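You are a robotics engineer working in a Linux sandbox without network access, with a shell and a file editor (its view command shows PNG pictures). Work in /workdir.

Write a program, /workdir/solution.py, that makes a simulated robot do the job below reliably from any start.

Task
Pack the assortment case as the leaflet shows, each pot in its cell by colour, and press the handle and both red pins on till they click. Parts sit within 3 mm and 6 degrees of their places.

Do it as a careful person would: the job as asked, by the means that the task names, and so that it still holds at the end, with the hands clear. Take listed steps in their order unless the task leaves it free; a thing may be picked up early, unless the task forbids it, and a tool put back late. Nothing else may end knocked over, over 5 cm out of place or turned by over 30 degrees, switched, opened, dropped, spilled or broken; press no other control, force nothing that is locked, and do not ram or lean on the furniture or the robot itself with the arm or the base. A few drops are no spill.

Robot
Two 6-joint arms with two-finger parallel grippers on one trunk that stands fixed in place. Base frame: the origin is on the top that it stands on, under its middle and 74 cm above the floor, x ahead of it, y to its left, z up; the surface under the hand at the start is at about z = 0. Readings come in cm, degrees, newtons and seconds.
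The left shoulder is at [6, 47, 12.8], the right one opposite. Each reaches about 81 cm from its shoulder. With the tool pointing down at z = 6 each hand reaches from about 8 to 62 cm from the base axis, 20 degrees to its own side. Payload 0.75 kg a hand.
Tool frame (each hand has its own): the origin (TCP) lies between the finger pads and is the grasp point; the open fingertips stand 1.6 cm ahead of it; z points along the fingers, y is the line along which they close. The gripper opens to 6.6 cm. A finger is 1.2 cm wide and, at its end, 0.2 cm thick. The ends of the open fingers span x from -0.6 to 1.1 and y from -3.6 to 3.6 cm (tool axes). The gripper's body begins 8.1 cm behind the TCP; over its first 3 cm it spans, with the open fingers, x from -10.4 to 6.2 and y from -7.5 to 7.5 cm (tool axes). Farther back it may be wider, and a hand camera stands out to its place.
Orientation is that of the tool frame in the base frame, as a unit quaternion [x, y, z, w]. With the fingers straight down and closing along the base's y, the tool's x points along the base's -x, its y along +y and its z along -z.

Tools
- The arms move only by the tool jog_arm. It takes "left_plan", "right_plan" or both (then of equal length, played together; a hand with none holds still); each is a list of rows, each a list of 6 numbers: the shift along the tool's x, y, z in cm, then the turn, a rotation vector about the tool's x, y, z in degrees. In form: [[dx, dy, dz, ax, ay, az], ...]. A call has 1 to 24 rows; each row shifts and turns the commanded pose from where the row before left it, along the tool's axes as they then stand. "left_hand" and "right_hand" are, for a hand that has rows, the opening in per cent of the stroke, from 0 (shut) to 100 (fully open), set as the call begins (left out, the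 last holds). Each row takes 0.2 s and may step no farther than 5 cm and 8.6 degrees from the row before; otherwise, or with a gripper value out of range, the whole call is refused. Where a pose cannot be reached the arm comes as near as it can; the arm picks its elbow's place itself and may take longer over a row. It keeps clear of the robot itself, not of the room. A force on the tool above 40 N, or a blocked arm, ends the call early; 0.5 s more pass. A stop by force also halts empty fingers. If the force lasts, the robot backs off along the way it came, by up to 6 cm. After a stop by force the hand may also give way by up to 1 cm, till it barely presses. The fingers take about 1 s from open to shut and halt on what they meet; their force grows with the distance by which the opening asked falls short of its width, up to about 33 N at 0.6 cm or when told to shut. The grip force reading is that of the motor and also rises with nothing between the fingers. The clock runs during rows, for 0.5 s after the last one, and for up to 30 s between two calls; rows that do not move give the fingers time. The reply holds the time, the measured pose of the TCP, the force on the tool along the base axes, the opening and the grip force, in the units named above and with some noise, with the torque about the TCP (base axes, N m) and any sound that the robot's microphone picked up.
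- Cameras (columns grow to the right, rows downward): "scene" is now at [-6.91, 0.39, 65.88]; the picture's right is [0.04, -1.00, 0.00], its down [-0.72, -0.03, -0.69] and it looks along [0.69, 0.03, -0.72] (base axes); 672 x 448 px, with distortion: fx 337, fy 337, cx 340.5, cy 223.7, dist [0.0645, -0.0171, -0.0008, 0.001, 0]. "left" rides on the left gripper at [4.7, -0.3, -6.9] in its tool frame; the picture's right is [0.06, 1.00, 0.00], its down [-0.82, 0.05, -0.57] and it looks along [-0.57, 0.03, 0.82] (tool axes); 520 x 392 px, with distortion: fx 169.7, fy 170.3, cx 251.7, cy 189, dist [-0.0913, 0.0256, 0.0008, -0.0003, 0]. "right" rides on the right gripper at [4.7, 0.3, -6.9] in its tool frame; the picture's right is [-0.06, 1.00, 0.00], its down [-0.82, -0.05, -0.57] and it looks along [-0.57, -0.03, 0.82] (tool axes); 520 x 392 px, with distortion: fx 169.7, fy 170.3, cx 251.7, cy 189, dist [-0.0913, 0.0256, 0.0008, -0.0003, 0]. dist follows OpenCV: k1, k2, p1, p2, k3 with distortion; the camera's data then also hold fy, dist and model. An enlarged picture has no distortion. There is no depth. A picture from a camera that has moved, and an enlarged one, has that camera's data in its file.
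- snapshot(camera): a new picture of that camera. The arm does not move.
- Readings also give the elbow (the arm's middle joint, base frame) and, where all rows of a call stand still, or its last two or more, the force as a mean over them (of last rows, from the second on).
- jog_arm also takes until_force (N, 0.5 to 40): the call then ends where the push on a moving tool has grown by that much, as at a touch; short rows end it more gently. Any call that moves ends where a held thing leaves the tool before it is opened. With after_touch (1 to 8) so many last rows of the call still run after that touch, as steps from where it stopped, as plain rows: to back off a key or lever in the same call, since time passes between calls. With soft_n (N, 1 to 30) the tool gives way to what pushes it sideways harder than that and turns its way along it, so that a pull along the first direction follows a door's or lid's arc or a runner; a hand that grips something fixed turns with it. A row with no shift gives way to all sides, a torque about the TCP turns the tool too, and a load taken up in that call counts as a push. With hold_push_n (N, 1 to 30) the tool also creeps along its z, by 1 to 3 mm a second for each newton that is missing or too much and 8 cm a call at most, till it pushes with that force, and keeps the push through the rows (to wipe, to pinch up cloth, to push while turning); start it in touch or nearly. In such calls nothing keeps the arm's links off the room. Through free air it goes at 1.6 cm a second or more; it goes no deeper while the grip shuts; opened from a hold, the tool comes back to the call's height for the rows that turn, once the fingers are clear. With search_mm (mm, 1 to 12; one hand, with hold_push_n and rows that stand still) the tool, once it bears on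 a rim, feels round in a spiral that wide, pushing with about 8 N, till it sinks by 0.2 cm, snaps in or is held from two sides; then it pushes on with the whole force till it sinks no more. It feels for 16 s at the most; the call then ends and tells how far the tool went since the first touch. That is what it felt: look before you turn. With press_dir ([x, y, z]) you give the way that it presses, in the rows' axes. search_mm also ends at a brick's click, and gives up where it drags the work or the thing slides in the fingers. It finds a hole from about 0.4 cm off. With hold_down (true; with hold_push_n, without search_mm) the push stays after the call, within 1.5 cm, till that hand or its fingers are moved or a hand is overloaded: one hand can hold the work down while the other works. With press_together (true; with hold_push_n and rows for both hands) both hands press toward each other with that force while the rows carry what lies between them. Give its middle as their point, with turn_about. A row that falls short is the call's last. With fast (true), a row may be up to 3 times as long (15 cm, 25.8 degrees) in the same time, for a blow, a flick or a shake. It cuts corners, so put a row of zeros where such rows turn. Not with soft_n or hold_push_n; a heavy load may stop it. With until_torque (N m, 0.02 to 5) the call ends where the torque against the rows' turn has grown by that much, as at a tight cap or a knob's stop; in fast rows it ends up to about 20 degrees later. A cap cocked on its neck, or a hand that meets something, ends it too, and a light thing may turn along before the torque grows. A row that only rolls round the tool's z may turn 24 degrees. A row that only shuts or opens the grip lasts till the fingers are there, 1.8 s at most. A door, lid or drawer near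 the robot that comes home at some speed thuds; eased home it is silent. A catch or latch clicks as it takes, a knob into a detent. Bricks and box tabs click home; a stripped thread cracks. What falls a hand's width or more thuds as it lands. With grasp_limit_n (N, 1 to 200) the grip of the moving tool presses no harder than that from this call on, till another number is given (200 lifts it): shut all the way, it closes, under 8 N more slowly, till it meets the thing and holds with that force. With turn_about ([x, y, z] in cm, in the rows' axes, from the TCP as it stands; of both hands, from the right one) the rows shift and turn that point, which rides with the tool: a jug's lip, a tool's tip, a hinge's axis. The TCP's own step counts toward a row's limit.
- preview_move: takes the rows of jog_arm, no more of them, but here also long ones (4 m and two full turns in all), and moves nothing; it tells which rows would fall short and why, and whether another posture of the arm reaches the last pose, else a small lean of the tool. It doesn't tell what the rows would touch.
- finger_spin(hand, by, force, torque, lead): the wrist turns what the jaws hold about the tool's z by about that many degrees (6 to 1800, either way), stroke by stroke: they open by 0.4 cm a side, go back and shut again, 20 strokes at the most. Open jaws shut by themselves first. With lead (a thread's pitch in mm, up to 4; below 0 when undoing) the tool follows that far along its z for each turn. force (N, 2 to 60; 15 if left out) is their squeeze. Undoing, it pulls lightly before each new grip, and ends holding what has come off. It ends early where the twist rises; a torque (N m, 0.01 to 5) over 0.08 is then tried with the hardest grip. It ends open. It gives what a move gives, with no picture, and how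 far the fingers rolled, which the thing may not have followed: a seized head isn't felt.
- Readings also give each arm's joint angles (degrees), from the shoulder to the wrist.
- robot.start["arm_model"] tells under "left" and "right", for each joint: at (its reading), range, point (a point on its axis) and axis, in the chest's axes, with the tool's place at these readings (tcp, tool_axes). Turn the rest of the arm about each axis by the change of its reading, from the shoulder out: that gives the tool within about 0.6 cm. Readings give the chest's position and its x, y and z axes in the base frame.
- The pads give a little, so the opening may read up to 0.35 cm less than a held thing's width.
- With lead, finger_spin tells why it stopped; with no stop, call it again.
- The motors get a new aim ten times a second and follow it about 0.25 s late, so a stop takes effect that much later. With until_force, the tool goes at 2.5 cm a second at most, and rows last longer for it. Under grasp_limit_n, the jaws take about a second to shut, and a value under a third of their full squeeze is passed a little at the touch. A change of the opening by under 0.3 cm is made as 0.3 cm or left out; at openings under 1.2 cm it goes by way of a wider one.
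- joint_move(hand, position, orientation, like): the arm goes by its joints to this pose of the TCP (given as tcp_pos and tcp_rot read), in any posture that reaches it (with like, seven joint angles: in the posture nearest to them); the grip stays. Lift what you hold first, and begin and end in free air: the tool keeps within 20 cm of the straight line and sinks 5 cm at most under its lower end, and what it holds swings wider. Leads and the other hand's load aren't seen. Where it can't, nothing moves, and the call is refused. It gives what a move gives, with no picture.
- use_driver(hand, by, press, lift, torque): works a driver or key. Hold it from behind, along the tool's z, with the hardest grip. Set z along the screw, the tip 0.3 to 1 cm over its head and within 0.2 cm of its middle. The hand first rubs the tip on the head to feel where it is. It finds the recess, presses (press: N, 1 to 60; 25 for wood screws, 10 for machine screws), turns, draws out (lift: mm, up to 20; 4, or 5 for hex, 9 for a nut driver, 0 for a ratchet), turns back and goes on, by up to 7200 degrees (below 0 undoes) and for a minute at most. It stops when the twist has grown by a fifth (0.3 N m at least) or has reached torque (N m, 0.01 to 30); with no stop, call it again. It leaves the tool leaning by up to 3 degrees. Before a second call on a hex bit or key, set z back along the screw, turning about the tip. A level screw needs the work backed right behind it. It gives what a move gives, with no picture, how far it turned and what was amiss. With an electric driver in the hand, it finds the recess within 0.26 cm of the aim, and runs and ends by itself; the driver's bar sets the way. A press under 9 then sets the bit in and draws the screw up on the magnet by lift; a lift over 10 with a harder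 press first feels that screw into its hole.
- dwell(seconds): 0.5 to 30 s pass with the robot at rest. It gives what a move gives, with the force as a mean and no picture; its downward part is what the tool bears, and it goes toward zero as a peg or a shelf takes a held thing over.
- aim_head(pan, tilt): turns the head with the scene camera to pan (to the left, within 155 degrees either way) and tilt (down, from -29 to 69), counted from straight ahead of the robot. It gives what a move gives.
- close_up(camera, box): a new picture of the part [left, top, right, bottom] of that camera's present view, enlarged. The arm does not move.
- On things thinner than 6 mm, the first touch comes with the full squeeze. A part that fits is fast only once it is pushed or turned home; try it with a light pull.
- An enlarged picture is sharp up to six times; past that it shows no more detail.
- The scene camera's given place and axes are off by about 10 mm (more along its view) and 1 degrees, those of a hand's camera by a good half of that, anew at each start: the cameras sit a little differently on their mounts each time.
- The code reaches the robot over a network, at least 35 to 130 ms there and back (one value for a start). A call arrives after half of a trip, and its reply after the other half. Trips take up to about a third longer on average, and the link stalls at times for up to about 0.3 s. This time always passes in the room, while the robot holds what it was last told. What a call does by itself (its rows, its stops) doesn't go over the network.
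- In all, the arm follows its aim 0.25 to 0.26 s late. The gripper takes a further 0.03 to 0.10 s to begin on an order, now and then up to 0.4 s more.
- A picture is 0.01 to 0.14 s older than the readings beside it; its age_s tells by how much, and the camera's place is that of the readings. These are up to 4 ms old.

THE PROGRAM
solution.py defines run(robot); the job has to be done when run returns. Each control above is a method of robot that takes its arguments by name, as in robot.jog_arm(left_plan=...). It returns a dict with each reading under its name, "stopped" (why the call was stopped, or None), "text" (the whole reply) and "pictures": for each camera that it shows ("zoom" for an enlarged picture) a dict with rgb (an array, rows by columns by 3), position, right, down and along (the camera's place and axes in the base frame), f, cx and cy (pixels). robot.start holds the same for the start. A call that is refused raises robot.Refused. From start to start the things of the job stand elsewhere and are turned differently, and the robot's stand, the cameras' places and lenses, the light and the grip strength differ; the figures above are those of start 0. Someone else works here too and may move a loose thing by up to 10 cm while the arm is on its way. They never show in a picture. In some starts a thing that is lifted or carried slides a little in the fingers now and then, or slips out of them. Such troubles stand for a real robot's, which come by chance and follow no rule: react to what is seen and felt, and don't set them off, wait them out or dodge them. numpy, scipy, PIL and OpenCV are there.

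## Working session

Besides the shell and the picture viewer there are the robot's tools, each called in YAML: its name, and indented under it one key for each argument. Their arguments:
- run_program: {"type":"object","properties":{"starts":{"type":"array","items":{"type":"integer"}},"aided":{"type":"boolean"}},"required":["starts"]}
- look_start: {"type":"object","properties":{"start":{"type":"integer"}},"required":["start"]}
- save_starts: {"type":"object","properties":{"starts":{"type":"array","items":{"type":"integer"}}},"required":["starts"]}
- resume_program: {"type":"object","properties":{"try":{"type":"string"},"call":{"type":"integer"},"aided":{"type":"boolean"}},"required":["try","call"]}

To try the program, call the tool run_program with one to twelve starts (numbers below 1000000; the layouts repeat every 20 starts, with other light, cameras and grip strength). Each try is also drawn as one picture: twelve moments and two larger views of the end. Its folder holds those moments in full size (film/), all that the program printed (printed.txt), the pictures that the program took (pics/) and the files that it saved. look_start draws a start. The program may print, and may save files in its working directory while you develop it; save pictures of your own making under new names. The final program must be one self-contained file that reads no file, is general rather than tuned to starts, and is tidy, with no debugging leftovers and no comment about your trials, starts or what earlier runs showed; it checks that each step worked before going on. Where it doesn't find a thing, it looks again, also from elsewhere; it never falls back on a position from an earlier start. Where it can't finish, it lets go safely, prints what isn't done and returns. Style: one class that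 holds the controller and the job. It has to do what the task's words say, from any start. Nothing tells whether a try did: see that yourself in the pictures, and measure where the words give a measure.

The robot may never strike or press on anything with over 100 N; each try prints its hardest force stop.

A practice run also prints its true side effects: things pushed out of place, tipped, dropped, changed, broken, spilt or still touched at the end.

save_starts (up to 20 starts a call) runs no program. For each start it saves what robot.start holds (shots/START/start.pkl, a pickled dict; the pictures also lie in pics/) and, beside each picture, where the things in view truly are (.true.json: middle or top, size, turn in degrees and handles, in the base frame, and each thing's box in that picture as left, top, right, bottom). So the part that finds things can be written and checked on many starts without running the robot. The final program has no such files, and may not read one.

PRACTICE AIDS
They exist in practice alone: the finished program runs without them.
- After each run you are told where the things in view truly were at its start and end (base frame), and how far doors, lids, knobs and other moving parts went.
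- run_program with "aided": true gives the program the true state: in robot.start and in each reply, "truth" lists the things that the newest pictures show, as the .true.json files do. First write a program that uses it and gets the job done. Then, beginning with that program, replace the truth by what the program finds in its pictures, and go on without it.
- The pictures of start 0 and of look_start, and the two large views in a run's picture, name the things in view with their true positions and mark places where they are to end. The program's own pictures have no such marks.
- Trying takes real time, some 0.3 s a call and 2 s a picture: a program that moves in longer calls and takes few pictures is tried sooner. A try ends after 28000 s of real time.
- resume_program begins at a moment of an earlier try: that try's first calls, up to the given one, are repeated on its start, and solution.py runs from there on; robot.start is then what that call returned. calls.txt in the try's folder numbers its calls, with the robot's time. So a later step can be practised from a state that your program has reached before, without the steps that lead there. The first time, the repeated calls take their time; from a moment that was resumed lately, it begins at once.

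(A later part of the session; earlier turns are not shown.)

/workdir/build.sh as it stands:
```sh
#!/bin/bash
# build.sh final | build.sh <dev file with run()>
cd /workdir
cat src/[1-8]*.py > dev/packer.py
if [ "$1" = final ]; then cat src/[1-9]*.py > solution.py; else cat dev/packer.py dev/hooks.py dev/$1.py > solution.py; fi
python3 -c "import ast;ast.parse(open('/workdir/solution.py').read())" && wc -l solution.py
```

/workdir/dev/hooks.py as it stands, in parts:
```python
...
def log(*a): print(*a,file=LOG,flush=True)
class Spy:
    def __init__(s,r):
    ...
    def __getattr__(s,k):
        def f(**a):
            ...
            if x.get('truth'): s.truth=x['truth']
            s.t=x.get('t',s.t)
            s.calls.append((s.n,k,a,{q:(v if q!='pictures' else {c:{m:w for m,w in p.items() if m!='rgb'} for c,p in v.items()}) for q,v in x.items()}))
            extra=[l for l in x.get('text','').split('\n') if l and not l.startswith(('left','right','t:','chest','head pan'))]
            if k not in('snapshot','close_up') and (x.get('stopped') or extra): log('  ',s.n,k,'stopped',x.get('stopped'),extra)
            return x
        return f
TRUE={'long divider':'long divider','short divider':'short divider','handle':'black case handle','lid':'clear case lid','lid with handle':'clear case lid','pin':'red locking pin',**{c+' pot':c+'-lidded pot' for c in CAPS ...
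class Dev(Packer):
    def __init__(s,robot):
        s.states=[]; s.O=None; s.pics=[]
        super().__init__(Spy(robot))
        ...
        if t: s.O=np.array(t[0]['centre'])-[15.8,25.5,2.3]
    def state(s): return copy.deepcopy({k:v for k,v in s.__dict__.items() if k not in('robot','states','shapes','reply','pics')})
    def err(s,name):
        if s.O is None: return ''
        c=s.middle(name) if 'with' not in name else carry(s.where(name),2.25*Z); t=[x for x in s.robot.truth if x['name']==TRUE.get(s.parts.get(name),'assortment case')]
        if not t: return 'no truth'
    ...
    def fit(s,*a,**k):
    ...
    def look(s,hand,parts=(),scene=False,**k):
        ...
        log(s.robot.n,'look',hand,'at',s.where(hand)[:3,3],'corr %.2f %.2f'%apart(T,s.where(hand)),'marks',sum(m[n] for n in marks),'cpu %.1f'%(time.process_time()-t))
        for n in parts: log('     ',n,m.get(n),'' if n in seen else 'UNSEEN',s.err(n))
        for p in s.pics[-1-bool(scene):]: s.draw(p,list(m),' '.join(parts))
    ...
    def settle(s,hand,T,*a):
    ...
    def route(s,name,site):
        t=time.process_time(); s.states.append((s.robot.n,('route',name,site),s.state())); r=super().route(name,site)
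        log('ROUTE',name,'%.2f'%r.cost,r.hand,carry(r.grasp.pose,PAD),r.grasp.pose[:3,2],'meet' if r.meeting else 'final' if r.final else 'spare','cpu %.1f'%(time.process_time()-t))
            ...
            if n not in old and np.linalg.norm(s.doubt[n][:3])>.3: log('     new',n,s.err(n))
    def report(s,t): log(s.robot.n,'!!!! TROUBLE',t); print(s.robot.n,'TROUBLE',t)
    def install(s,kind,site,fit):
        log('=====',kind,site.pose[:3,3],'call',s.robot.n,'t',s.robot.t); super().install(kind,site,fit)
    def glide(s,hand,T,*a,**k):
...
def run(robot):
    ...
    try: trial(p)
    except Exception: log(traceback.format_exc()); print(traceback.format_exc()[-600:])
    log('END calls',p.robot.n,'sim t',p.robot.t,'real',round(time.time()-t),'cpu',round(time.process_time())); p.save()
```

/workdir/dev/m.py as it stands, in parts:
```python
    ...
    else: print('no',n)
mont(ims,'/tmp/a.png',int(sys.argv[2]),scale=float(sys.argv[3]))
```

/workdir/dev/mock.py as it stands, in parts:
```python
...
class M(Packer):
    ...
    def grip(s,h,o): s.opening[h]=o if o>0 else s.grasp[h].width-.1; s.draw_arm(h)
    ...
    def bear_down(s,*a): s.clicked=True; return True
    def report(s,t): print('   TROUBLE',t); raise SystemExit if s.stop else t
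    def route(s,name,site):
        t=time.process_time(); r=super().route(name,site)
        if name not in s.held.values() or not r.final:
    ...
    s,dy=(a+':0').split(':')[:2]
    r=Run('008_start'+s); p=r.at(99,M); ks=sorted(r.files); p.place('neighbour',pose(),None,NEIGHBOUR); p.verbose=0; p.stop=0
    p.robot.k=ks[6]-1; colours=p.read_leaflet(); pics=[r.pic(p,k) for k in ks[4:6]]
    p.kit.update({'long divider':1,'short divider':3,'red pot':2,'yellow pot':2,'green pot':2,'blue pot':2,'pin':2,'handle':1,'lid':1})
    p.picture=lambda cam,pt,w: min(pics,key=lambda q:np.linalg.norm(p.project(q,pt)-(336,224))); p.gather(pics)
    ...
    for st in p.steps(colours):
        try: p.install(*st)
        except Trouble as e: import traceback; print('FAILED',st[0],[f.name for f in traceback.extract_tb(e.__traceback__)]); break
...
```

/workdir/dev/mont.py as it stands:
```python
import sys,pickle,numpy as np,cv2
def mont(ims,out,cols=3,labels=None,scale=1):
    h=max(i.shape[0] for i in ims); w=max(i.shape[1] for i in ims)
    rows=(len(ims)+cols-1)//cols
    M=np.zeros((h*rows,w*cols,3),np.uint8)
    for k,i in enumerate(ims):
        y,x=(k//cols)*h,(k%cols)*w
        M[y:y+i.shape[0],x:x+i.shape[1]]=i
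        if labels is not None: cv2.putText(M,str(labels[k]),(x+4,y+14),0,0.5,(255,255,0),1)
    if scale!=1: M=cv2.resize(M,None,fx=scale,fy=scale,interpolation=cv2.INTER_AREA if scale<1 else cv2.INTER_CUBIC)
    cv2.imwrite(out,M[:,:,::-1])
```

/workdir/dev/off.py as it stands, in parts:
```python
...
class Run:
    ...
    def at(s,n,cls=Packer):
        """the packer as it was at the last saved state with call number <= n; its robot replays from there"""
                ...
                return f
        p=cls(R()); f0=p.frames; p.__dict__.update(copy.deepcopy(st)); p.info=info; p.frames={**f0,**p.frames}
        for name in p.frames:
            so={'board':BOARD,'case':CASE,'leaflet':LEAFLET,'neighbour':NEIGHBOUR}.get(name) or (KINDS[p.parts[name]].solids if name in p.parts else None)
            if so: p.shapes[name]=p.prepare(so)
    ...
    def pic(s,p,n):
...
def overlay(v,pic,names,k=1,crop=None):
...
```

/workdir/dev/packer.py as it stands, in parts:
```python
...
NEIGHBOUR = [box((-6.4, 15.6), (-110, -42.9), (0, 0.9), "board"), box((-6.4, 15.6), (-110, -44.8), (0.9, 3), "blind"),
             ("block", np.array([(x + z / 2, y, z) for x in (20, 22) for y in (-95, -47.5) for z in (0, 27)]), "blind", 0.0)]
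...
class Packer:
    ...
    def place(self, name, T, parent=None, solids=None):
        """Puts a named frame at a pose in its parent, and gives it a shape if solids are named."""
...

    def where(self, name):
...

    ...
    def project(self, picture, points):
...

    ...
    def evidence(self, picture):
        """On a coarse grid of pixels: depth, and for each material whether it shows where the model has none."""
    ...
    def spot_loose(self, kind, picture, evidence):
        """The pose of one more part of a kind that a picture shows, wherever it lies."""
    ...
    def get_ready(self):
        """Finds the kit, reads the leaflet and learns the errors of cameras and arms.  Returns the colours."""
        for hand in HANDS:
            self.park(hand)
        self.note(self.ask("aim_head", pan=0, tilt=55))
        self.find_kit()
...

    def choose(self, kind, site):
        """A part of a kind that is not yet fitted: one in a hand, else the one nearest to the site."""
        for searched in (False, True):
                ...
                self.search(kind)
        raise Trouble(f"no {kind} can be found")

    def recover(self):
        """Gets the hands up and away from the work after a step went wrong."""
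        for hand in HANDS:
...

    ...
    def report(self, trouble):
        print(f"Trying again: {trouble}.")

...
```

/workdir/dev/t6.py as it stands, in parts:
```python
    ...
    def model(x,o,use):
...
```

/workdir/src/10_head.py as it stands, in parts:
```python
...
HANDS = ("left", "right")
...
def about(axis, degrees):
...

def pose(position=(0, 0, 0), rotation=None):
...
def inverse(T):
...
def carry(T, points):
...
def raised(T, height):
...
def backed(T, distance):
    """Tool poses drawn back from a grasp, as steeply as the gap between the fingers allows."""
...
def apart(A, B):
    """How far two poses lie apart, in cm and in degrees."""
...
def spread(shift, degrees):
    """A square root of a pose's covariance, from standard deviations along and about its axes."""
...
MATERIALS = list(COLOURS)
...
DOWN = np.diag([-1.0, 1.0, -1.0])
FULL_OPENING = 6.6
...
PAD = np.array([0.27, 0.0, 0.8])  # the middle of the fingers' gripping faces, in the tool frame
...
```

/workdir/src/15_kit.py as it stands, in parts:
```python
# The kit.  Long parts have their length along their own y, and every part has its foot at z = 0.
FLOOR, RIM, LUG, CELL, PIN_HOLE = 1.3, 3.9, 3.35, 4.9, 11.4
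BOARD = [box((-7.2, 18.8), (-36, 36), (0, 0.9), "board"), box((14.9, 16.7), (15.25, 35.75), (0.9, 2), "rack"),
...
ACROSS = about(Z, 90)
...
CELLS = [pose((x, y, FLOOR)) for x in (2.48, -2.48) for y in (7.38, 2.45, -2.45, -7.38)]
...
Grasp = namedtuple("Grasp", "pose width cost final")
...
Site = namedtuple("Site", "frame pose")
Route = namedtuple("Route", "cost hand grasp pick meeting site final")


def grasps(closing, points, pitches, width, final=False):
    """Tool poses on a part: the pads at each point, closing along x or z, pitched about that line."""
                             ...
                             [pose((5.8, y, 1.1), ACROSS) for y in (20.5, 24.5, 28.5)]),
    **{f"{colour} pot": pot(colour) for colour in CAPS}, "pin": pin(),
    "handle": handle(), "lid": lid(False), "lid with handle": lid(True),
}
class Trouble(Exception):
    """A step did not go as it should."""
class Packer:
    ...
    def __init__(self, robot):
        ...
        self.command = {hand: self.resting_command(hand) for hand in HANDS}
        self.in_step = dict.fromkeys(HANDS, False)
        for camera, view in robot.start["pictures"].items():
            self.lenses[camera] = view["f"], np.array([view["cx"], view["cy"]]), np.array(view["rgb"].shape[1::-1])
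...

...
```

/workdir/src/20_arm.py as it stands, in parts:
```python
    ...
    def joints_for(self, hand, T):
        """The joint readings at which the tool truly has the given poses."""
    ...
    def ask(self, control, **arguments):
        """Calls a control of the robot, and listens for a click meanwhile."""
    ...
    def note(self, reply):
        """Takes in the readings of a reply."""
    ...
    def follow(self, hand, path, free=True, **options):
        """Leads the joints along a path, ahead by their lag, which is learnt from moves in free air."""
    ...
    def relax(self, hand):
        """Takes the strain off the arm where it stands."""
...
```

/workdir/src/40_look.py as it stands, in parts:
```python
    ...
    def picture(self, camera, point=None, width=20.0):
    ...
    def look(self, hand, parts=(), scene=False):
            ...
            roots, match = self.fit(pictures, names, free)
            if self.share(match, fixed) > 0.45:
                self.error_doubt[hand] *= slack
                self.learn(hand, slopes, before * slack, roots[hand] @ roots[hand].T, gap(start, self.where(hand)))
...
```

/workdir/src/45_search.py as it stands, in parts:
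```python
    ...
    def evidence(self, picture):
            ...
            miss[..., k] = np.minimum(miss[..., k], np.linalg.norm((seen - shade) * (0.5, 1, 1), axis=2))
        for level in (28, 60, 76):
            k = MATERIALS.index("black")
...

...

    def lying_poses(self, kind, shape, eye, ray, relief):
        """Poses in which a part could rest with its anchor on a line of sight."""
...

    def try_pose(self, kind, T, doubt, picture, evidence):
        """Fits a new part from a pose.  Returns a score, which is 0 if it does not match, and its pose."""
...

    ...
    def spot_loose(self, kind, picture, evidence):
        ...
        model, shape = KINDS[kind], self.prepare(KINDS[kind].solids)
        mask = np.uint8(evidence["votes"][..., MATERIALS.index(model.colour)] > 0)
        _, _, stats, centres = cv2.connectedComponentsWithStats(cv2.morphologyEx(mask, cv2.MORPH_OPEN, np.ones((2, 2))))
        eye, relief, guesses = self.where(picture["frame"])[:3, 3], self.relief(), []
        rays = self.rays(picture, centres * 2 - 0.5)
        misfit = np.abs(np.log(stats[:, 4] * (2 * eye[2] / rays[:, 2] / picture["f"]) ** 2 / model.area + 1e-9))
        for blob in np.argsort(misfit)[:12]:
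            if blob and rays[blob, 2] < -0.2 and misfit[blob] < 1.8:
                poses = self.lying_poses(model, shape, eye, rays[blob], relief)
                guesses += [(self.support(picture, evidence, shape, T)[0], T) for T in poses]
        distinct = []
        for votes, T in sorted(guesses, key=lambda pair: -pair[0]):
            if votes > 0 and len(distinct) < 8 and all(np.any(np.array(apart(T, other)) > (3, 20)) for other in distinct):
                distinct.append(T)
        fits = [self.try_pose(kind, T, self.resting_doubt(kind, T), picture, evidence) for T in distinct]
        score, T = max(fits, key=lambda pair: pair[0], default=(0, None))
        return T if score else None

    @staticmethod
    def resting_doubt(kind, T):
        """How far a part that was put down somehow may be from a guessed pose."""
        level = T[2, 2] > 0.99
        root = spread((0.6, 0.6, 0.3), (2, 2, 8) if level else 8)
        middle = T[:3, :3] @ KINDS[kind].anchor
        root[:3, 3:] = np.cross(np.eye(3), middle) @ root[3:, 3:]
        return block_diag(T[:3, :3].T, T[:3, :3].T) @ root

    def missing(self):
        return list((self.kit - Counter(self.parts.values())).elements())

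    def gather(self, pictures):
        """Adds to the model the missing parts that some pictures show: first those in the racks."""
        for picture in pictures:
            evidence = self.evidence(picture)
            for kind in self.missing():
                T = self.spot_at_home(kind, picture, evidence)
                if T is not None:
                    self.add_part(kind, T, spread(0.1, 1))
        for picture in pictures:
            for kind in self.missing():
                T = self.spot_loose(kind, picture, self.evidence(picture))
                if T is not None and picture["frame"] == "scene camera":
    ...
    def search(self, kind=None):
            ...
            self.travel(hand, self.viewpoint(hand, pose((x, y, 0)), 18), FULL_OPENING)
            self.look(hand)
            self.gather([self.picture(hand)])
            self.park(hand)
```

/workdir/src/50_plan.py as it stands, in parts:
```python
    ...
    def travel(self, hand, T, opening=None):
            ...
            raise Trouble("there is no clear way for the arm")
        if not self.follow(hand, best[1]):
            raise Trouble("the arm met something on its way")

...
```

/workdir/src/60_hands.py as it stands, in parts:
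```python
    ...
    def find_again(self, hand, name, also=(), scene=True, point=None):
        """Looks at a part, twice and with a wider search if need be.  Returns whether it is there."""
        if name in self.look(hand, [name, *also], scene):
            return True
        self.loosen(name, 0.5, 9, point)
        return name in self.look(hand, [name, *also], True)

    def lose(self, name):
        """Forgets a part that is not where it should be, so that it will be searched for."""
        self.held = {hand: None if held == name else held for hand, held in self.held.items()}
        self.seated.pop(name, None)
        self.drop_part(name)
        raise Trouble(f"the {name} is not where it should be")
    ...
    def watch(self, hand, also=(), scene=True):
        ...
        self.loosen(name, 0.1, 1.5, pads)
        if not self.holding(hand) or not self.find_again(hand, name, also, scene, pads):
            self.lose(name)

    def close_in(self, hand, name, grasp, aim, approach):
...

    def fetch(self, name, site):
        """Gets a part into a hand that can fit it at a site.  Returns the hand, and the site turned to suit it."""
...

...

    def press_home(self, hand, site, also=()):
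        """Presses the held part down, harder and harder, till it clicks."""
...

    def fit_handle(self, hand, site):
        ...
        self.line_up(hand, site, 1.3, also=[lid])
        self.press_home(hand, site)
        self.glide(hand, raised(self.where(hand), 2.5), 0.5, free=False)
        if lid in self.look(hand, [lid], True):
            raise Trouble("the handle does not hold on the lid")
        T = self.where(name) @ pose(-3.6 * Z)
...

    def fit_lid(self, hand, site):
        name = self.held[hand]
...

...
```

```bash
cd /workdir; python3 - <<'E'
def sub(f,a,b):
    s=open(f).read(); assert s.count(a)==1,(f,a,s.count(a)); open(f,'w').write(s.replace(a,b))
f='src/60_hands.py'
sub(f,'''        """Looks at a part, twice and with a wider search if need be.  Returns whether it is there."""
        if name in self.look(hand, [name, *also], scene):
            return True
        self.loosen(name, 0.5, 9, point)
        return name in self.look(hand, [name, *also], True)

    def lose(self, name):
        """Forgets a part that is not where it should be, so that it will be searched for."""
        self.held = {hand: None if held == name else held for hand, held in self.held.items()}
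        self.seated.pop(name, None)
''','''        """Looks at a part, twice and with a wider search if need be.  Returns False if it is clearly not there."""
        if self.look(hand, [name, *also], scene)[name] is not False:
            return True
        self.loosen(name, 0.5, 9, point)
        return self.look(hand, [name, *also], True)[name] is not False

    def lose(self, name):
        """Forgets a part that is not where it should be, so that it will be searched for."""
        for hand in HANDS:
            if self.held[hand] == name and self.opening[hand] > 0.06:
                self.lay_down(hand)
            elif self.held[hand] == name:
                self.held[hand] = None
        self.seated.pop(name, None)
''')
sub(f,'''        if not self.holding(hand) or not self.find_again(hand, name, also, scene, pads):
            self.lose(name)
''','''        if self.opening[hand] > 0.06 and self.find_again(hand, name, also, scene, pads):
            return
        before = self.frames[name][1]
        for swing in (20, -20, 45, -45, 75, -75) if self.opening[hand] > 0.06 else ():
            self.place(name, pose(PAD, about(Y, swing)) @ pose(-PAD) @ before, hand)
            if self.look(hand, [name], True)[name]:
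                return
        self.place(name, before, hand)
        self.lose(name)
''')
sub(f,'''    def fetch(self, name, site):''','''    def lay_down(self, hand):
        """Lets go of the held part on the free table, however it lies in the fingers."""
        name = self.held[hand]
        T = self.viewpoint(hand, raised(self.spare_site(name).pose, 6), 0)
        lowest = carry(T @ self.frames[name][1], self.shapes[name]["edges"][:, :3])[:, 2].min()
        T = raised(T, max(0.2 - lowest, 2 - T[2, 3]))
        self.travel(hand, raised(T, 5))
        self.glide(hand, T, 0.5, free=False, until_force=12)
        self.release(hand, None)
        self.loosen(name, 0.5, 8)

    def fetch(self, name, site):''')
s=open(f).read()
a=s.index('    def press_home(self'); b=s.index('    def fit_lid(self')
s=s[:a]+'''    def push(self, hand, most):
        """Pushes down harder and harder, till there is a click or the fingers slide."""
        q = self.joints_for(hand, raised(self.where(hand), -0.1))
        for newtons in range(8, most + 1, 3):
            height = self.where(hand)[2, 3]
            if self.clicked or not self.bear_down(hand, q, newtons) or self.where(hand)[2, 3] < height - 0.35:
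                break
        self.relax(hand)

    def tamp(self, hand, name):
        """Presses a part home with the shut fingertips on its top."""
        self.release(hand, "case")
        if not self.find_again(hand, name):
            self.lose(name)
        top = 2 * self.shapes[name]["middle"][2] * Z
        holds = [hold._replace(pose=hold.pose @ pose(-0.7 * Z)) for hold in grasps(X, [top], (0, 10, 20, 30), 0)]
        poses, costs = self.site_costs(hand, name, self.where(name), holds, 0)
        aim = inverse(self.where(name)) @ poses[costs.argmin()]
        self.travel(hand, raised(self.where(name) @ aim, 1.5), 0)
        self.look(hand, [name], True)
        self.settle(hand, raised(self.where(name) @ aim, 0.5), 0.1)
        self.glide(hand, raised(self.where(name) @ aim, -0.1), 0.3, free=False)
        self.push(hand, 32)
        self.glide(hand, raised(self.where(hand), 4), 0.7, free=False)
        self.loosen(name, 0.2, 3)

    def press_home(self, hand, site):
        """Presses the held part onto a site till it clicks; by its top if it slides in the fingers."""
        name, self.clicked = self.held[hand], False
        self.lower(hand, site, 5)
        if not self.clicked:
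            self.push(hand, 23)
        if not self.clicked:
            self.watch(hand)
            across, height, lean = self.misfit(name, site)
            if across > 0.25 or height > 0.7 or lean > 6:
                raise Trouble(f"the {name} does not go on")
            self.tamp(hand, name)
        if not self.clicked:
            raise Trouble(f"the {name} does not click")

    def fit_handle(self, hand, site):
        name, lid = self.held[hand], site.frame
        self.arrive(hand, site, 3.5, [lid])
        if not self.find_again(hand, lid):
            self.lose(lid)
        self.line_up(hand, site, 1.3, also=[lid])
        self.press_home(hand, site)
        whole = self.add_part("lid with handle", self.where(lid), spread(0.15, 1.5))
        self.kit.subtract(["handle", "lid"])
        self.kit["lid with handle"] += 1
        for part in (name, lid):
            self.drop_part(part)
        if self.held[hand]:
            self.held[hand] = whole
            self.attach(whole, hand)
            self.glide(hand, raised(self.where(hand), 2.5), 0.5, free=False)
            self.loosen(whole, 0.25, 2)
            self.watch(hand)

'''+s[b:]
s=s.replace('''        self.press_home(hand, site)
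        self.release(hand, site.frame)
        if not self.find_again(hand, name):''','''        self.press_home(hand, site)
        if self.held[hand]:
            self.release(hand, site.frame)
        if not self.find_again(hand, name):''')
open(f,'w').write(s)
sub('src/50_plan.py','''        if not self.follow(hand, best[1]):
''','''        if not self.follow(hand, best[1]) or apart(self.where(hand), T)[0] > 2:
''')
sub('src/45_search.py','''            self.look(hand)
            self.gather([self.picture(hand)])
''','''            self.look(hand)
            if self.steady[hand]:
                self.gather([self.picture(hand)])
''')
sub('src/40_look.py','''            if self.share(match, fixed) > 0.45:
''','''            self.steady[hand] = self.share(match, fixed) > 0.45
            if self.steady[hand]:
''')
sub('src/15_kit.py','''        self.in_step = dict.fromkeys(HANDS, False)
''','''        self.in_step, self.steady = dict.fromkeys(HANDS, False), dict.fromkeys(HANDS, False)
''')
sub('src/15_kit.py','''Route = namedtuple("Route", "cost hand grasp pick meeting site final")
''','''Route = namedtuple("Route", "cost hand grasp pick meeting site final")
Step = namedtuple("Step", "title kind site fit")
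''')
E
cat > src/70_job.py <<'E'

    # ------------------------------------------------------------------ the job

    def get_ready(self):
        """Finds the kit, reads the leaflet and learns the errors of cameras and arms.  Returns the colours."""
        for hand in HANDS:
            self.park(hand)
        self.note(self.ask("aim_head", pan=0, tilt=55))
        self.find_kit()
        self.sharpen_scene_camera()
        colours = self.read_leaflet()
        self.kit.update(["long divider"] + 3 * ["short divider"] + [f"{colour} pot" for colour in colours])
        self.kit.update(["pin", "pin", "handle", "lid"])
        self.search()
        for hand, s in zip(HANDS, (1, -1)):
            self.travel(hand, pose((0, s * 14, 20), about(Z, -s * 45) @ DOWN))
            self.find_camera_mount(hand)
            self.grip(hand, FULL_OPENING)
            self.look(hand)
            for point, yaw, tilt in (((4, s * 24, 14), 40, 0), ((2, s * 12, 14), -100, 20), ((0, s * 18, 16), 0, -25)):
                self.travel(hand, pose(point, about(Z, s * yaw) @ about(Y, tilt) @ DOWN))
                self.look(hand)
            self.park(hand)
        return colours

    def steps(self, colours):
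        """The leaflet's steps, in their order."""
        steps = [Step("the long divider", "long divider", Site("case", pose(FLOOR * Z)), self.fit_divider)]
        steps += [Step(f"short divider {k + 1}", "short divider", Site("case", pose((0, y, FLOOR), ACROSS)), self.fit_divider)
                  for k, y in enumerate((-CELL, 0, CELL))]
        steps += [Step(f"the {colour} pot in cell {k + 1}", f"{colour} pot", Site("case", T), self.fit_pot)
                  for k, (colour, T) in enumerate(zip(colours, CELLS))]
        steps += [Step("the handle", "handle", Site("case", pose(3.6 * Z)), self.fit_handle),
                  Step("the lid", "lid with handle", Site("case", pose(LUG * Z)), self.fit_lid)]
        return steps + [Step(f"the {hand} pin", "pin", Site("case", pose((0, s * PIN_HOLE, PIN_FOOT))), self.fit_pin)
                        for hand, s in zip(HANDS, (1, -1))]

    def undone(self, steps):
        done = [step.title for step in self.seated.values()]
        return [step for step in steps if step.title not in done]

    def choose(self, kind, site):
        """A part of a kind that is not yet fitted: one in a hand, else the one nearest to the site."""
        if self.missing() and not any(self.held.values()) or kind not in self.parts.values():
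            self.search(kind)
        names = [name for name in self.parts if self.parts[name] == kind and name not in self.seated]
        if not names:
            raise Trouble(f"no {kind} can be found")
        point = (self.where(site.frame) @ site.pose)[:3, 3]
        return min(names, key=lambda name: np.linalg.norm(self.middle(name) - point) * (name not in self.held.values()))

    def install(self, step):
        """Fits one part at its site."""
        site = Site(self.choose("lid", step.site), step.site.pose) if step.kind == "handle" else step.site
        name = self.choose(step.kind, site)
        step.fit(*self.fetch(name, site))
        self.seated[name] = step

    def recover(self):
        """Gets the hands up and away from the work after a step went wrong."""
        for hand in HANDS:
            if self.where(hand)[2, 3] < 13:
                self.relax(hand)
                self.glide(hand, backed(self.where(hand), 3.5), 0.6, free=False)
        self.check_kit()

    def report(self, trouble):
        print(f"Trying again: {trouble}.")

    def work(self, steps):
        """Takes the steps in their order, and tries each again when something goes wrong."""
        tries = Counter()
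        while self.undone(steps):
            step = self.undone(steps)[0]
            tries[step.title] += 1
            if tries[step.title] > 8:
                raise Trouble(f"{step.title} could not be fitted")
            try:
                self.install(step)
            except Trouble as trouble:
                self.report(trouble)
                self.recover()
E
python3 - <<'E'
def sub(f,a,b):
    s=open(f).read(); assert s.count(a)==1,(f,a,s.count(a)); open(f,'w').write(s.replace(a,b))
sub('/workdir/src/15_kit.py','FLOOR, RIM, LUG, CELL, PIN_HOLE = 1.3, 3.9, 3.35, 4.9, 11.4','FLOOR, RIM, LUG, CELL, PIN_HOLE, PIN_FOOT = 1.3, 3.9, 3.35, 4.9, 11.4, 1.95')
f='/workdir/dev/hooks.py'
sub(f,'''    def state(s): return copy.deepcopy({k:v for k,v in s.__dict__.items() if k not in('robot','states','shapes','reply','pics')})''',
'''    def state(s):
        d={k:v for k,v in s.__dict__.items() if k not in('robot','states','shapes','reply','pics','troubles')}
        d['grasp']={h:tuple(g) for h,g in s.grasp.items()}; d['seated']={n:(x.title,x.kind,tuple(x.site),None) for n,x in s.seated.items()}
        return copy.deepcopy(d)''')
sub(f,"s.states.append((s.robot.n,('route',name,site),s.state()))","s.states.append((s.robot.n,('route',name,tuple(site)),s.state()))")
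sub(f,"'' if n in seen else 'UNSEEN'","{True:'',False:'UNSEEN',None:'HIDDEN'}[seen[n]]")
sub(f,"s.states=[]; s.O=None; s.pics=[]","s.states=[]; s.O=None; s.pics=[]; s.troubles=0")
sub(f,"    def report(s,t): log(s.robot.n,'!!!! TROUBLE',t); print(s.robot.n,'TROUBLE',t)",
"""    def report(s,t):
        log(s.robot.n,'!!!! TROUBLE',t); print(s.robot.n,t); s.troubles+=1
        if s.troubles>MOST: raise Stop()""")
sub(f,"""    def install(s,kind,site,fit):
        log('=====',kind,site.pose[:3,3],'call',s.robot.n,'t',s.robot.t); super().install(kind,site,fit)""",
"""    def install(s,step):
        log('=====',step.title,'call',s.robot.n,'t',s.robot.t); super().install(step)""")
sub(f,"class Spy:","class Stop(Exception): pass\nclass Spy:")
sub(f,"    except Exception: log(","    except Stop: pass\n    except Exception: log(")
sub(f,"('left','right','t:','chest','head pan')","('left','right','t:','chest','head pan','stops so far')")
sub(f,"if k not in('snapshot','close_up') and (x.get('stopped') or extra)","if k in('snapshot','close_up'): extra=[l for l in extra if 'heard' in l]\n            if x.get('stopped') or extra")
sub(f,"s.t=x.get('t',s.t)","s.t=x.get('t') or s.t")
f='/workdir/dev/off.py'
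sub(f,"p.info=info;","p.info=info; p.grasp={h:Grasp(*g) for h,g in p.grasp.items()}; p.seated={n:Step(x[0],x[1],Site(*x[2]),None) for n,x in p.seated.items()};")
E
cat > dev/e3.py <<'E'
def trial(p):
    colours=p.get_ready(); log(colours)
    try: p.work(p.steps(colours)[PART])
    except Trouble as t: log('GAVE UP',t); print('GAVE UP',t); return
    for h in HANDS: p.park(h)
PART=slice(0,None); MOST=3
E
sed -i 's/return \[\] if I.stack()\[1\].function==.fit_handle. else list(parts)/return dict.fromkeys(parts,True)/; s/try: p.install(\*st)/try: p.install(st)/' dev/mock.py
./build.sh e3; python3 dev/mock.py 1 9 2>&1 | tail -20; python3 /tmp/s.py 1 2 3 5 7 8 9 14 | cut -c1-120
```

```text
1792 solution.py
== 1 [29.5  3.5  0. ]
   red pot 2 4.3 right pick 2 meet 36 55 cpu 1.5
   red pot 2 4.3 right pick - meet 29 61 cpu 1.0
   handle 1 5.7 left pick 2 meet 39 52 cpu 0.2
   handle 1 5.5 left pick - meet 38 55 cpu 0.1
   pin 1 3.1 right pick 29 put 30 cpu 0.2
   rows 2193 pics 174 t 7
== 9 [27.35  9.55  0.  ]
   blue pot 1 4.0 right pick 40 put 40 cpu 0.8
   red pot 2 4.3 right pick 5 meet 47 28 cpu 1.2
   red pot 2 4.2 right pick - meet 43 32 cpu 1.0
   blue pot 2 4.3 right pick 2 meet 52 40 cpu 1.4
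   blue pot 2 4.3 right pick - meet 43 50 cpu 1.0
   handle 1 6.3 left pick 4 meet 51 42 cpu 0.3
   handle 1 5.9 left pick - meet 41 50 cpu 0.2
   rows 2591 pics 183 t 9
1
   missing [] t 2.9
   handle 1 [-4.66 32.48  1.69] err [-0.06 -0.02 -0.01] tilt 88/90
   red pot 2 [ 22.68 -34.6    1.76] err [-0.12  0.1   0.16] tilt 91/88
2
   missing ['handle'] t 4.2
   red pot 1 [  1.03 -40.05   2.23] err [-0.27  0.15  0.23] tilt 84/78
   red pot 2 [ 14.3  -39.38   2.15] err [-0.5   0.32  0.55] tilt 91/88
3
   missing [] t 5.0
   handle 1 [-8.97 18.83  1.32] err [-0.07  0.13 -0.08] tilt 100/82
   red pot 1 [ -1.93 -35.91   3.19] err [ 0.17 -0.11 -0.21] tilt 1/0
   blue pot 2 [  7.38 -36.12   3.1 ] err [ 0.18 -0.22 -0.3 ] tilt 2/0
5
   missing [] t 3.8
   handle 1 [-7.25 20.12  0.55] err [ 0.45  0.42 -0.95] tilt 104/118
7
   missing [] t 2.6
   handle 1 [-7.6  25.16  1.3 ] err [ 0.1   0.06 -0.4 ] tilt 88/90
   red pot 2 [ 11.67 -40.3    2.2 ] err [-0.23  0.1   0.2 ] tilt 83/78
8
   missing [] t 9.5
   handle 1 [-3.79 27.32  1.32] err [ 0.21  0.22 -0.38] tilt 88/90
   red pot 2 [  9.5  -39.23   2.14] err [-0.3   0.27  0.54] tilt 93/88
9
   missing [] t 5.0
   handle 1 [-4.79 28.35  1.57] err [ 0.11  0.05 -0.13] tilt 86/90
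   red pot 2 [  4.16 -40.67   1.49] err [ 0.36 -0.37 -0.51] tilt 79/78
   blue pot 2 [ 11.25 -39.59   1.53] err [ 0.15 -0.09 -0.07] tilt 90/88
14
   missing [] t 3.8
   handle 1 [-2.2  31.48  1.19] err [ 0.3   0.38 -0.51] tilt 88/90
   red pot 2 [  9.39 -38.38   2.05] err [-0.21  0.22  0.45] tilt 92/88
   green pot 2 [ 22.96 -23.45   2.01] err [-0.44  0.15  0.41] tilt 91/88
```

```bash
cd /workdir; cat > /tmp/r2.py <<'E'
import sys; sys.path.insert(0,'/workdir/dev')
from off import *
ims=[]
for s in sys.argv[1:]:
    r=Run('008_start'+s); p=r.at(99); ks=sorted(r.files); p.place('neighbour',pose(),None,NEIGHBOUR)
    p.robot.k=ks[6]-1; p.read_leaflet()
    pics=[r.pic(p,k) for k in ks[4:6]]
    truth=r.D['start']['truth']; O=np.array([x for x in truth if x['name']=='long divider'][0]['centre'])-[15.8,25.5,2.3]
    h=[x for x in truth if 'case handle' in x['name']][0]; print(s,np.array(h['centre'])-O,h['yaw'],h['tilt'])
    p.kit.update({'long divider':1,'short divider':3,'lid':1}); p.gather(pics[:1])
    o=p.try_pose
    def tp(kind,T,*a):
        r=o(kind,T,*a)
        print('  ',carry(T,1.8*Z),'%.0f'%np.degrees(np.arccos(T[2,2])),r[0],carry(r[1],1.8*Z),'%.0f'%np.degrees(np.arccos(r[1][2,2])))
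        return r
    p.try_pose=tp
    ev=p.evidence(pics[0]); T=p.spot_loose('handle',pics[0],ev)
    if T is not None: p.add_part('handle',T,spread(1,1))
    c=(p.project(pics[0],np.array(h['centre'])-O)).astype(int); w=np.s_[max(c[1]-90,0):c[1]+90,max(c[0]-110,0):c[0]+110]
    ims+=[overlay(p,pics[0],['handle 1'] if T is not None else ['board'])[w], np.dstack([cv2.resize(np.uint8(ev['votes'][...,MATERIALS.index('black')]*120+128),None,fx=2,fy=2)[w]]*3)]
mont(ims,'/tmp/a.png',4,scale=1.3)
E
python3 /tmp/r2.py 2 5 3 14
```

```text
2 [-9.3 29.   1.8] -93.0 180
   [-6.23  2.83  3.49] 0 0 [-4.93  2.01  3.54] 5
   [-6.23  2.83  3.49] 0 0 [-4.9  2.   3.5] 5
   [-6.34  2.95  3.33] 115 0.0 [-6.5   2.23  3.31] 115
   [-9.34 23.85  1.8 ] 0 0 [-7.71 23.45  1.9 ] 3
   [-9.34 23.85  1.8 ] 0 0 [-7.71 23.45  1.9 ] 3
   [-8.79 24.47  1.8 ] 180 0.0 [-8.56 24.64  1.9 ] 168
   [-8.79 24.47  1.8 ] 180 0.0 [-8.56 24.87  2.1 ] 164
   [-5.41  3.02  3.09] 180 0 [-4.25  2.32  3.14] 177
5 [-7.7 19.7  1.5] -90.0 118
   [-7.49 19.81  0.82] 90 1038.0 [-7.25 20.11  0.55] 104
   [-7.73 19.68  1.49] 115 1003.0 [-7.64 19.81  1.39] 116
   [-8.32 19.72  1.8 ] 180 0.0 [-8.12 19.12  1.74] 177
   [-8.32 19.72  1.8 ] 180 0.0 [-7.84 19.28  1.63] 174
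   [-9.01 19.22  1.8 ] 0 0.0 [-9.4  19.16  1.38] 6
   [-9.01 19.22  1.8 ] 0 0.0 [-9.57 19.25  1.73] 2
   [-9.   19.68  1.49] 115 0.0 [-8.61 19.96  1.41] 101
   [-8.88 19.82  0.8 ] 90 0.0 [-7.95 20.05  0.71] 101
3 [-8.9 18.7  1.4] 127.0 82
   [-9.07 17.65  0.8 ] 90 0.0 [-8.02 18.19  1.23] 96
   [-9.2  17.54  1.49] 115 1235.0 [-8.9  18.81  1.21] 100
   [-9.21 17.29  1.8 ] 0 0.0 [-8.75 18.74  1.44] 3
   [-9.21 17.29  1.8 ] 0 0.0 [-9.39 18.5   1.49] 3
   [-8.54 17.74  1.8 ] 180 0.0 [-9.   18.83  1.97] 169
   [-8.54 17.74  1.8 ] 180 0.0 [-9.12 18.61  1.87] 168
   [-9.21 17.29  1.8 ] 0 0.0 [-8.21 19.33  1.09] 0
   [-9.21 17.29  1.8 ] 0 802.0 [-8.84 18.72  2.46] 2
14 [-2.5 31.1  1.7] 17.0 90
   [-3.09 30.92  2.39] 115 0.0 [-2.87 30.89  2.14] 100
   [-2.92 31.2   1.7 ] 90 1179.0 [-2.2  31.48  1.19] 88
   [-2.89 30.36  2.7 ] 180 0.0 [-3.61 30.05  2.49] 173
   [-2.89 30.36  2.7 ] 180 0.0 [-3.74 29.95  2.66] 173
   [-3.56 29.58  2.7 ] 0 0.0 [-3.23 29.08  2.64] 5
   [-3.56 29.58  2.7 ] 0 0.0 [-3.25 29.08  2.61] 6
   [-2.77 29.7   2.39] 115 0.0 [-2.7  29.83  2.56] 107
   [-2.56 29.85  1.7 ] 90 636.0 [-1.64 29.3   1.39] 94
```

View /tmp/a.png

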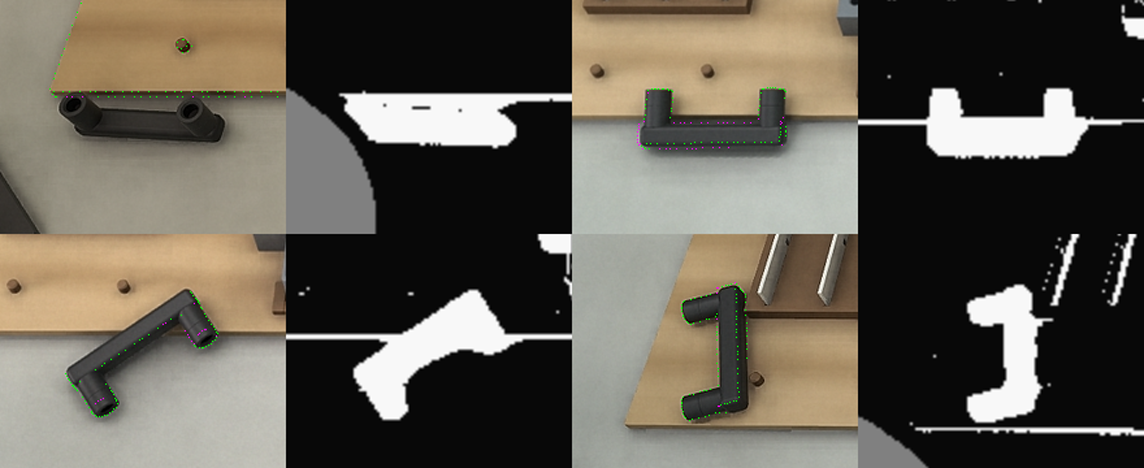

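```bash
cd /workdir; python3 - <<'E'
def sub(f,a,b):
    s=open(f).read(); assert s.count(a)==1,(f,a,s.count(a)); open(f,'w').write(s.replace(a,b))
f='src/45_search.py'
sub(f,"for level in (28, 60, 76):","for level in (28, 58):")
s=open(f).read()
a=s.index('    def lying_poses('); b=s.index('    def try_pose(')
s=s[:a]+'''    @staticmethod
    def rested(shape, T, ray, relief, bounds=(-9, 9)):
        """Shifts a pose along a line of sight till the shape rests on what lies under it."""
        rise = 0.0
        for _ in range(3):
            spots = carry(T, shape["edges"][::8, :3]) + ray * rise / ray[2]
            cells = np.clip(np.round((spots[:, :2] - (6, 0)) * 2 + (100, 130)).astype(int), 0, (199, 259))
            rise = np.clip(rise + np.percentile(relief[cells[:, 0], cells[:, 1]] - spots[:, 2], 90), *bounds)
        return pose(ray * rise / ray[2]) @ T

    def lying_poses(self, kind, shape, eye, ray, relief):
        """Poses in which a part could rest with its anchor on a line of sight."""
        poses, step = [], 15 if shape["radius"] < 8 else 5
        for rest in kind.rests:
            for yaw in range(0, 360, step) if kind.turns == 2 or abs(rest[2, 2]) < 0.99 else [0]:
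                R = about(Z, yaw) @ rest[:3, :3]
                T = self.rested(shape, pose(eye + ray * (3 - eye[2]) / ray[2] - R @ kind.anchor, R), ray, relief)
                x, y, z = carry(T, kind.anchor)
                if z < 9 and -28 < x < 34 and -45 < y < 55:
                    poses.append(T)
        return poses

'''+s[b:]
a=s.index('        mask = np.uint8(evidence["votes"]'); b=s.index('        distinct = []')
s=s[:a]+'''        mask = np.uint8(evidence["votes"][..., MATERIALS.index(model.colour)] > 0)
        eye, relief, guesses = self.where(picture["frame"])[:3, 3], self.relief(), []
        blobs = np.zeros((0, 3))
        for size in (2, 3 + 2 * int(0.12 * picture["f"] / eye[2])):
            _, _, stats, centres = cv2.connectedComponentsWithStats(cv2.morphologyEx(mask, cv2.MORPH_OPEN, np.ones((size, size))))
            new = [(*centre, area) for centre, area in zip(centres[1:], stats[1:, 4])
                   if (np.hypot(*(blobs[:, :2] - centre).T) > 2).all()]
            blobs = np.vstack([blobs, np.reshape(new, (-1, 3))])
        rays = self.rays(picture, blobs[:, :2] * 2 - 0.5)
        misfit = np.abs(np.log(blobs[:, 2] * (2 * eye[2] / rays[:, 2] / picture["f"]) ** 2 / model.area))
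        for blob in np.argsort(misfit)[:12]:
            if rays[blob, 2] < -0.2 and misfit[blob] < 1.8:
                poses = self.lying_poses(model, shape, eye, rays[blob], relief)
                guesses += [(self.support(picture, evidence, shape, T)[0], T) for T in poses]
'''+s[b:]
s=s.replace('''        return T if score else None
''','''        return self.rested(shape, T, carry(T, model.anchor) - eye, relief, (-0.3, 1)) if score else None
''')
open(f,'w').write(s)
E
./build.sh e3;  python3 /tmp/s.py 1 2 3 5 7 8 9 14 | cut -c1-120; python3 /tmp/r.py 1 | tail -3
```

```text
1802 solution.py
1
   missing [] t 2.7
   handle 1 [-4.65 32.48  1.7 ] err [-0.05 -0.02  0.  ] tilt 88/90
   red pot 2 [ 22.93 -34.9    1.42] err [ 0.13 -0.2  -0.18] tilt 91/88
2
   missing [] t 3.9
   handle 1 [-9.33 29.02  1.81] err [-0.03  0.02  0.01] tilt 180/180
   red pot 1 [  1.2  -40.24   1.93] err [-0.1  -0.04 -0.07] tilt 84/78
   red pot 2 [ 14.54 -39.56   1.85] err [-0.26  0.14  0.25] tilt 91/88
3
   missing [] t 4.8
   handle 1 [-8.88 18.73  1.42] err [0.02 0.03 0.02] tilt 97/82
   blue pot 2 [  7.43 -36.16   3.04] err [ 0.23 -0.26 -0.36] tilt 2/0
5
   missing [] t 3.8
   handle 1 [-7.67 19.79  1.45] err [ 0.03  0.09 -0.05] tilt 117/118
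7
   missing [] t 2.6
   handle 1 [-7.69 25.1   1.63] err [ 0.01  0.   -0.07] tilt 87/90
   red pot 2 [ 11.91 -40.53   1.9 ] err [ 0.01 -0.13 -0.1 ] tilt 83/78
8
   missing [] t 9.3
   handle 1 [-3.99 27.12  1.68] err [ 0.01  0.02 -0.02] tilt 88/90
   red pot 2 [  9.72 -39.39   1.84] err [-0.08  0.11  0.24] tilt 93/88
9
   missing [] t 4.8
   handle 1 [-4.8  28.37  1.67] err [ 0.1   0.07 -0.03] tilt 86/90
   red pot 2 [  4.09 -40.61   1.6 ] err [ 0.29 -0.31 -0.4 ] tilt 79/78
   blue pot 2 [ 11.31 -39.63   1.46] err [ 0.21 -0.13 -0.14] tilt 90/88
14
   missing [] t 3.5
   handle 1 [-2.43 31.21  1.69] err [ 0.07  0.11 -0.01] tilt 88/90
   red pot 2 [  9.59 -38.55   1.75] err [-0.01  0.05  0.15] tilt 92/88
   green pot 2 [ 23.24 -23.55   1.71] err [-0.16  0.05  0.11] tilt 91/88
[]
  pic /019_zoom.png
1625.4 [1147.4   34.1]
```

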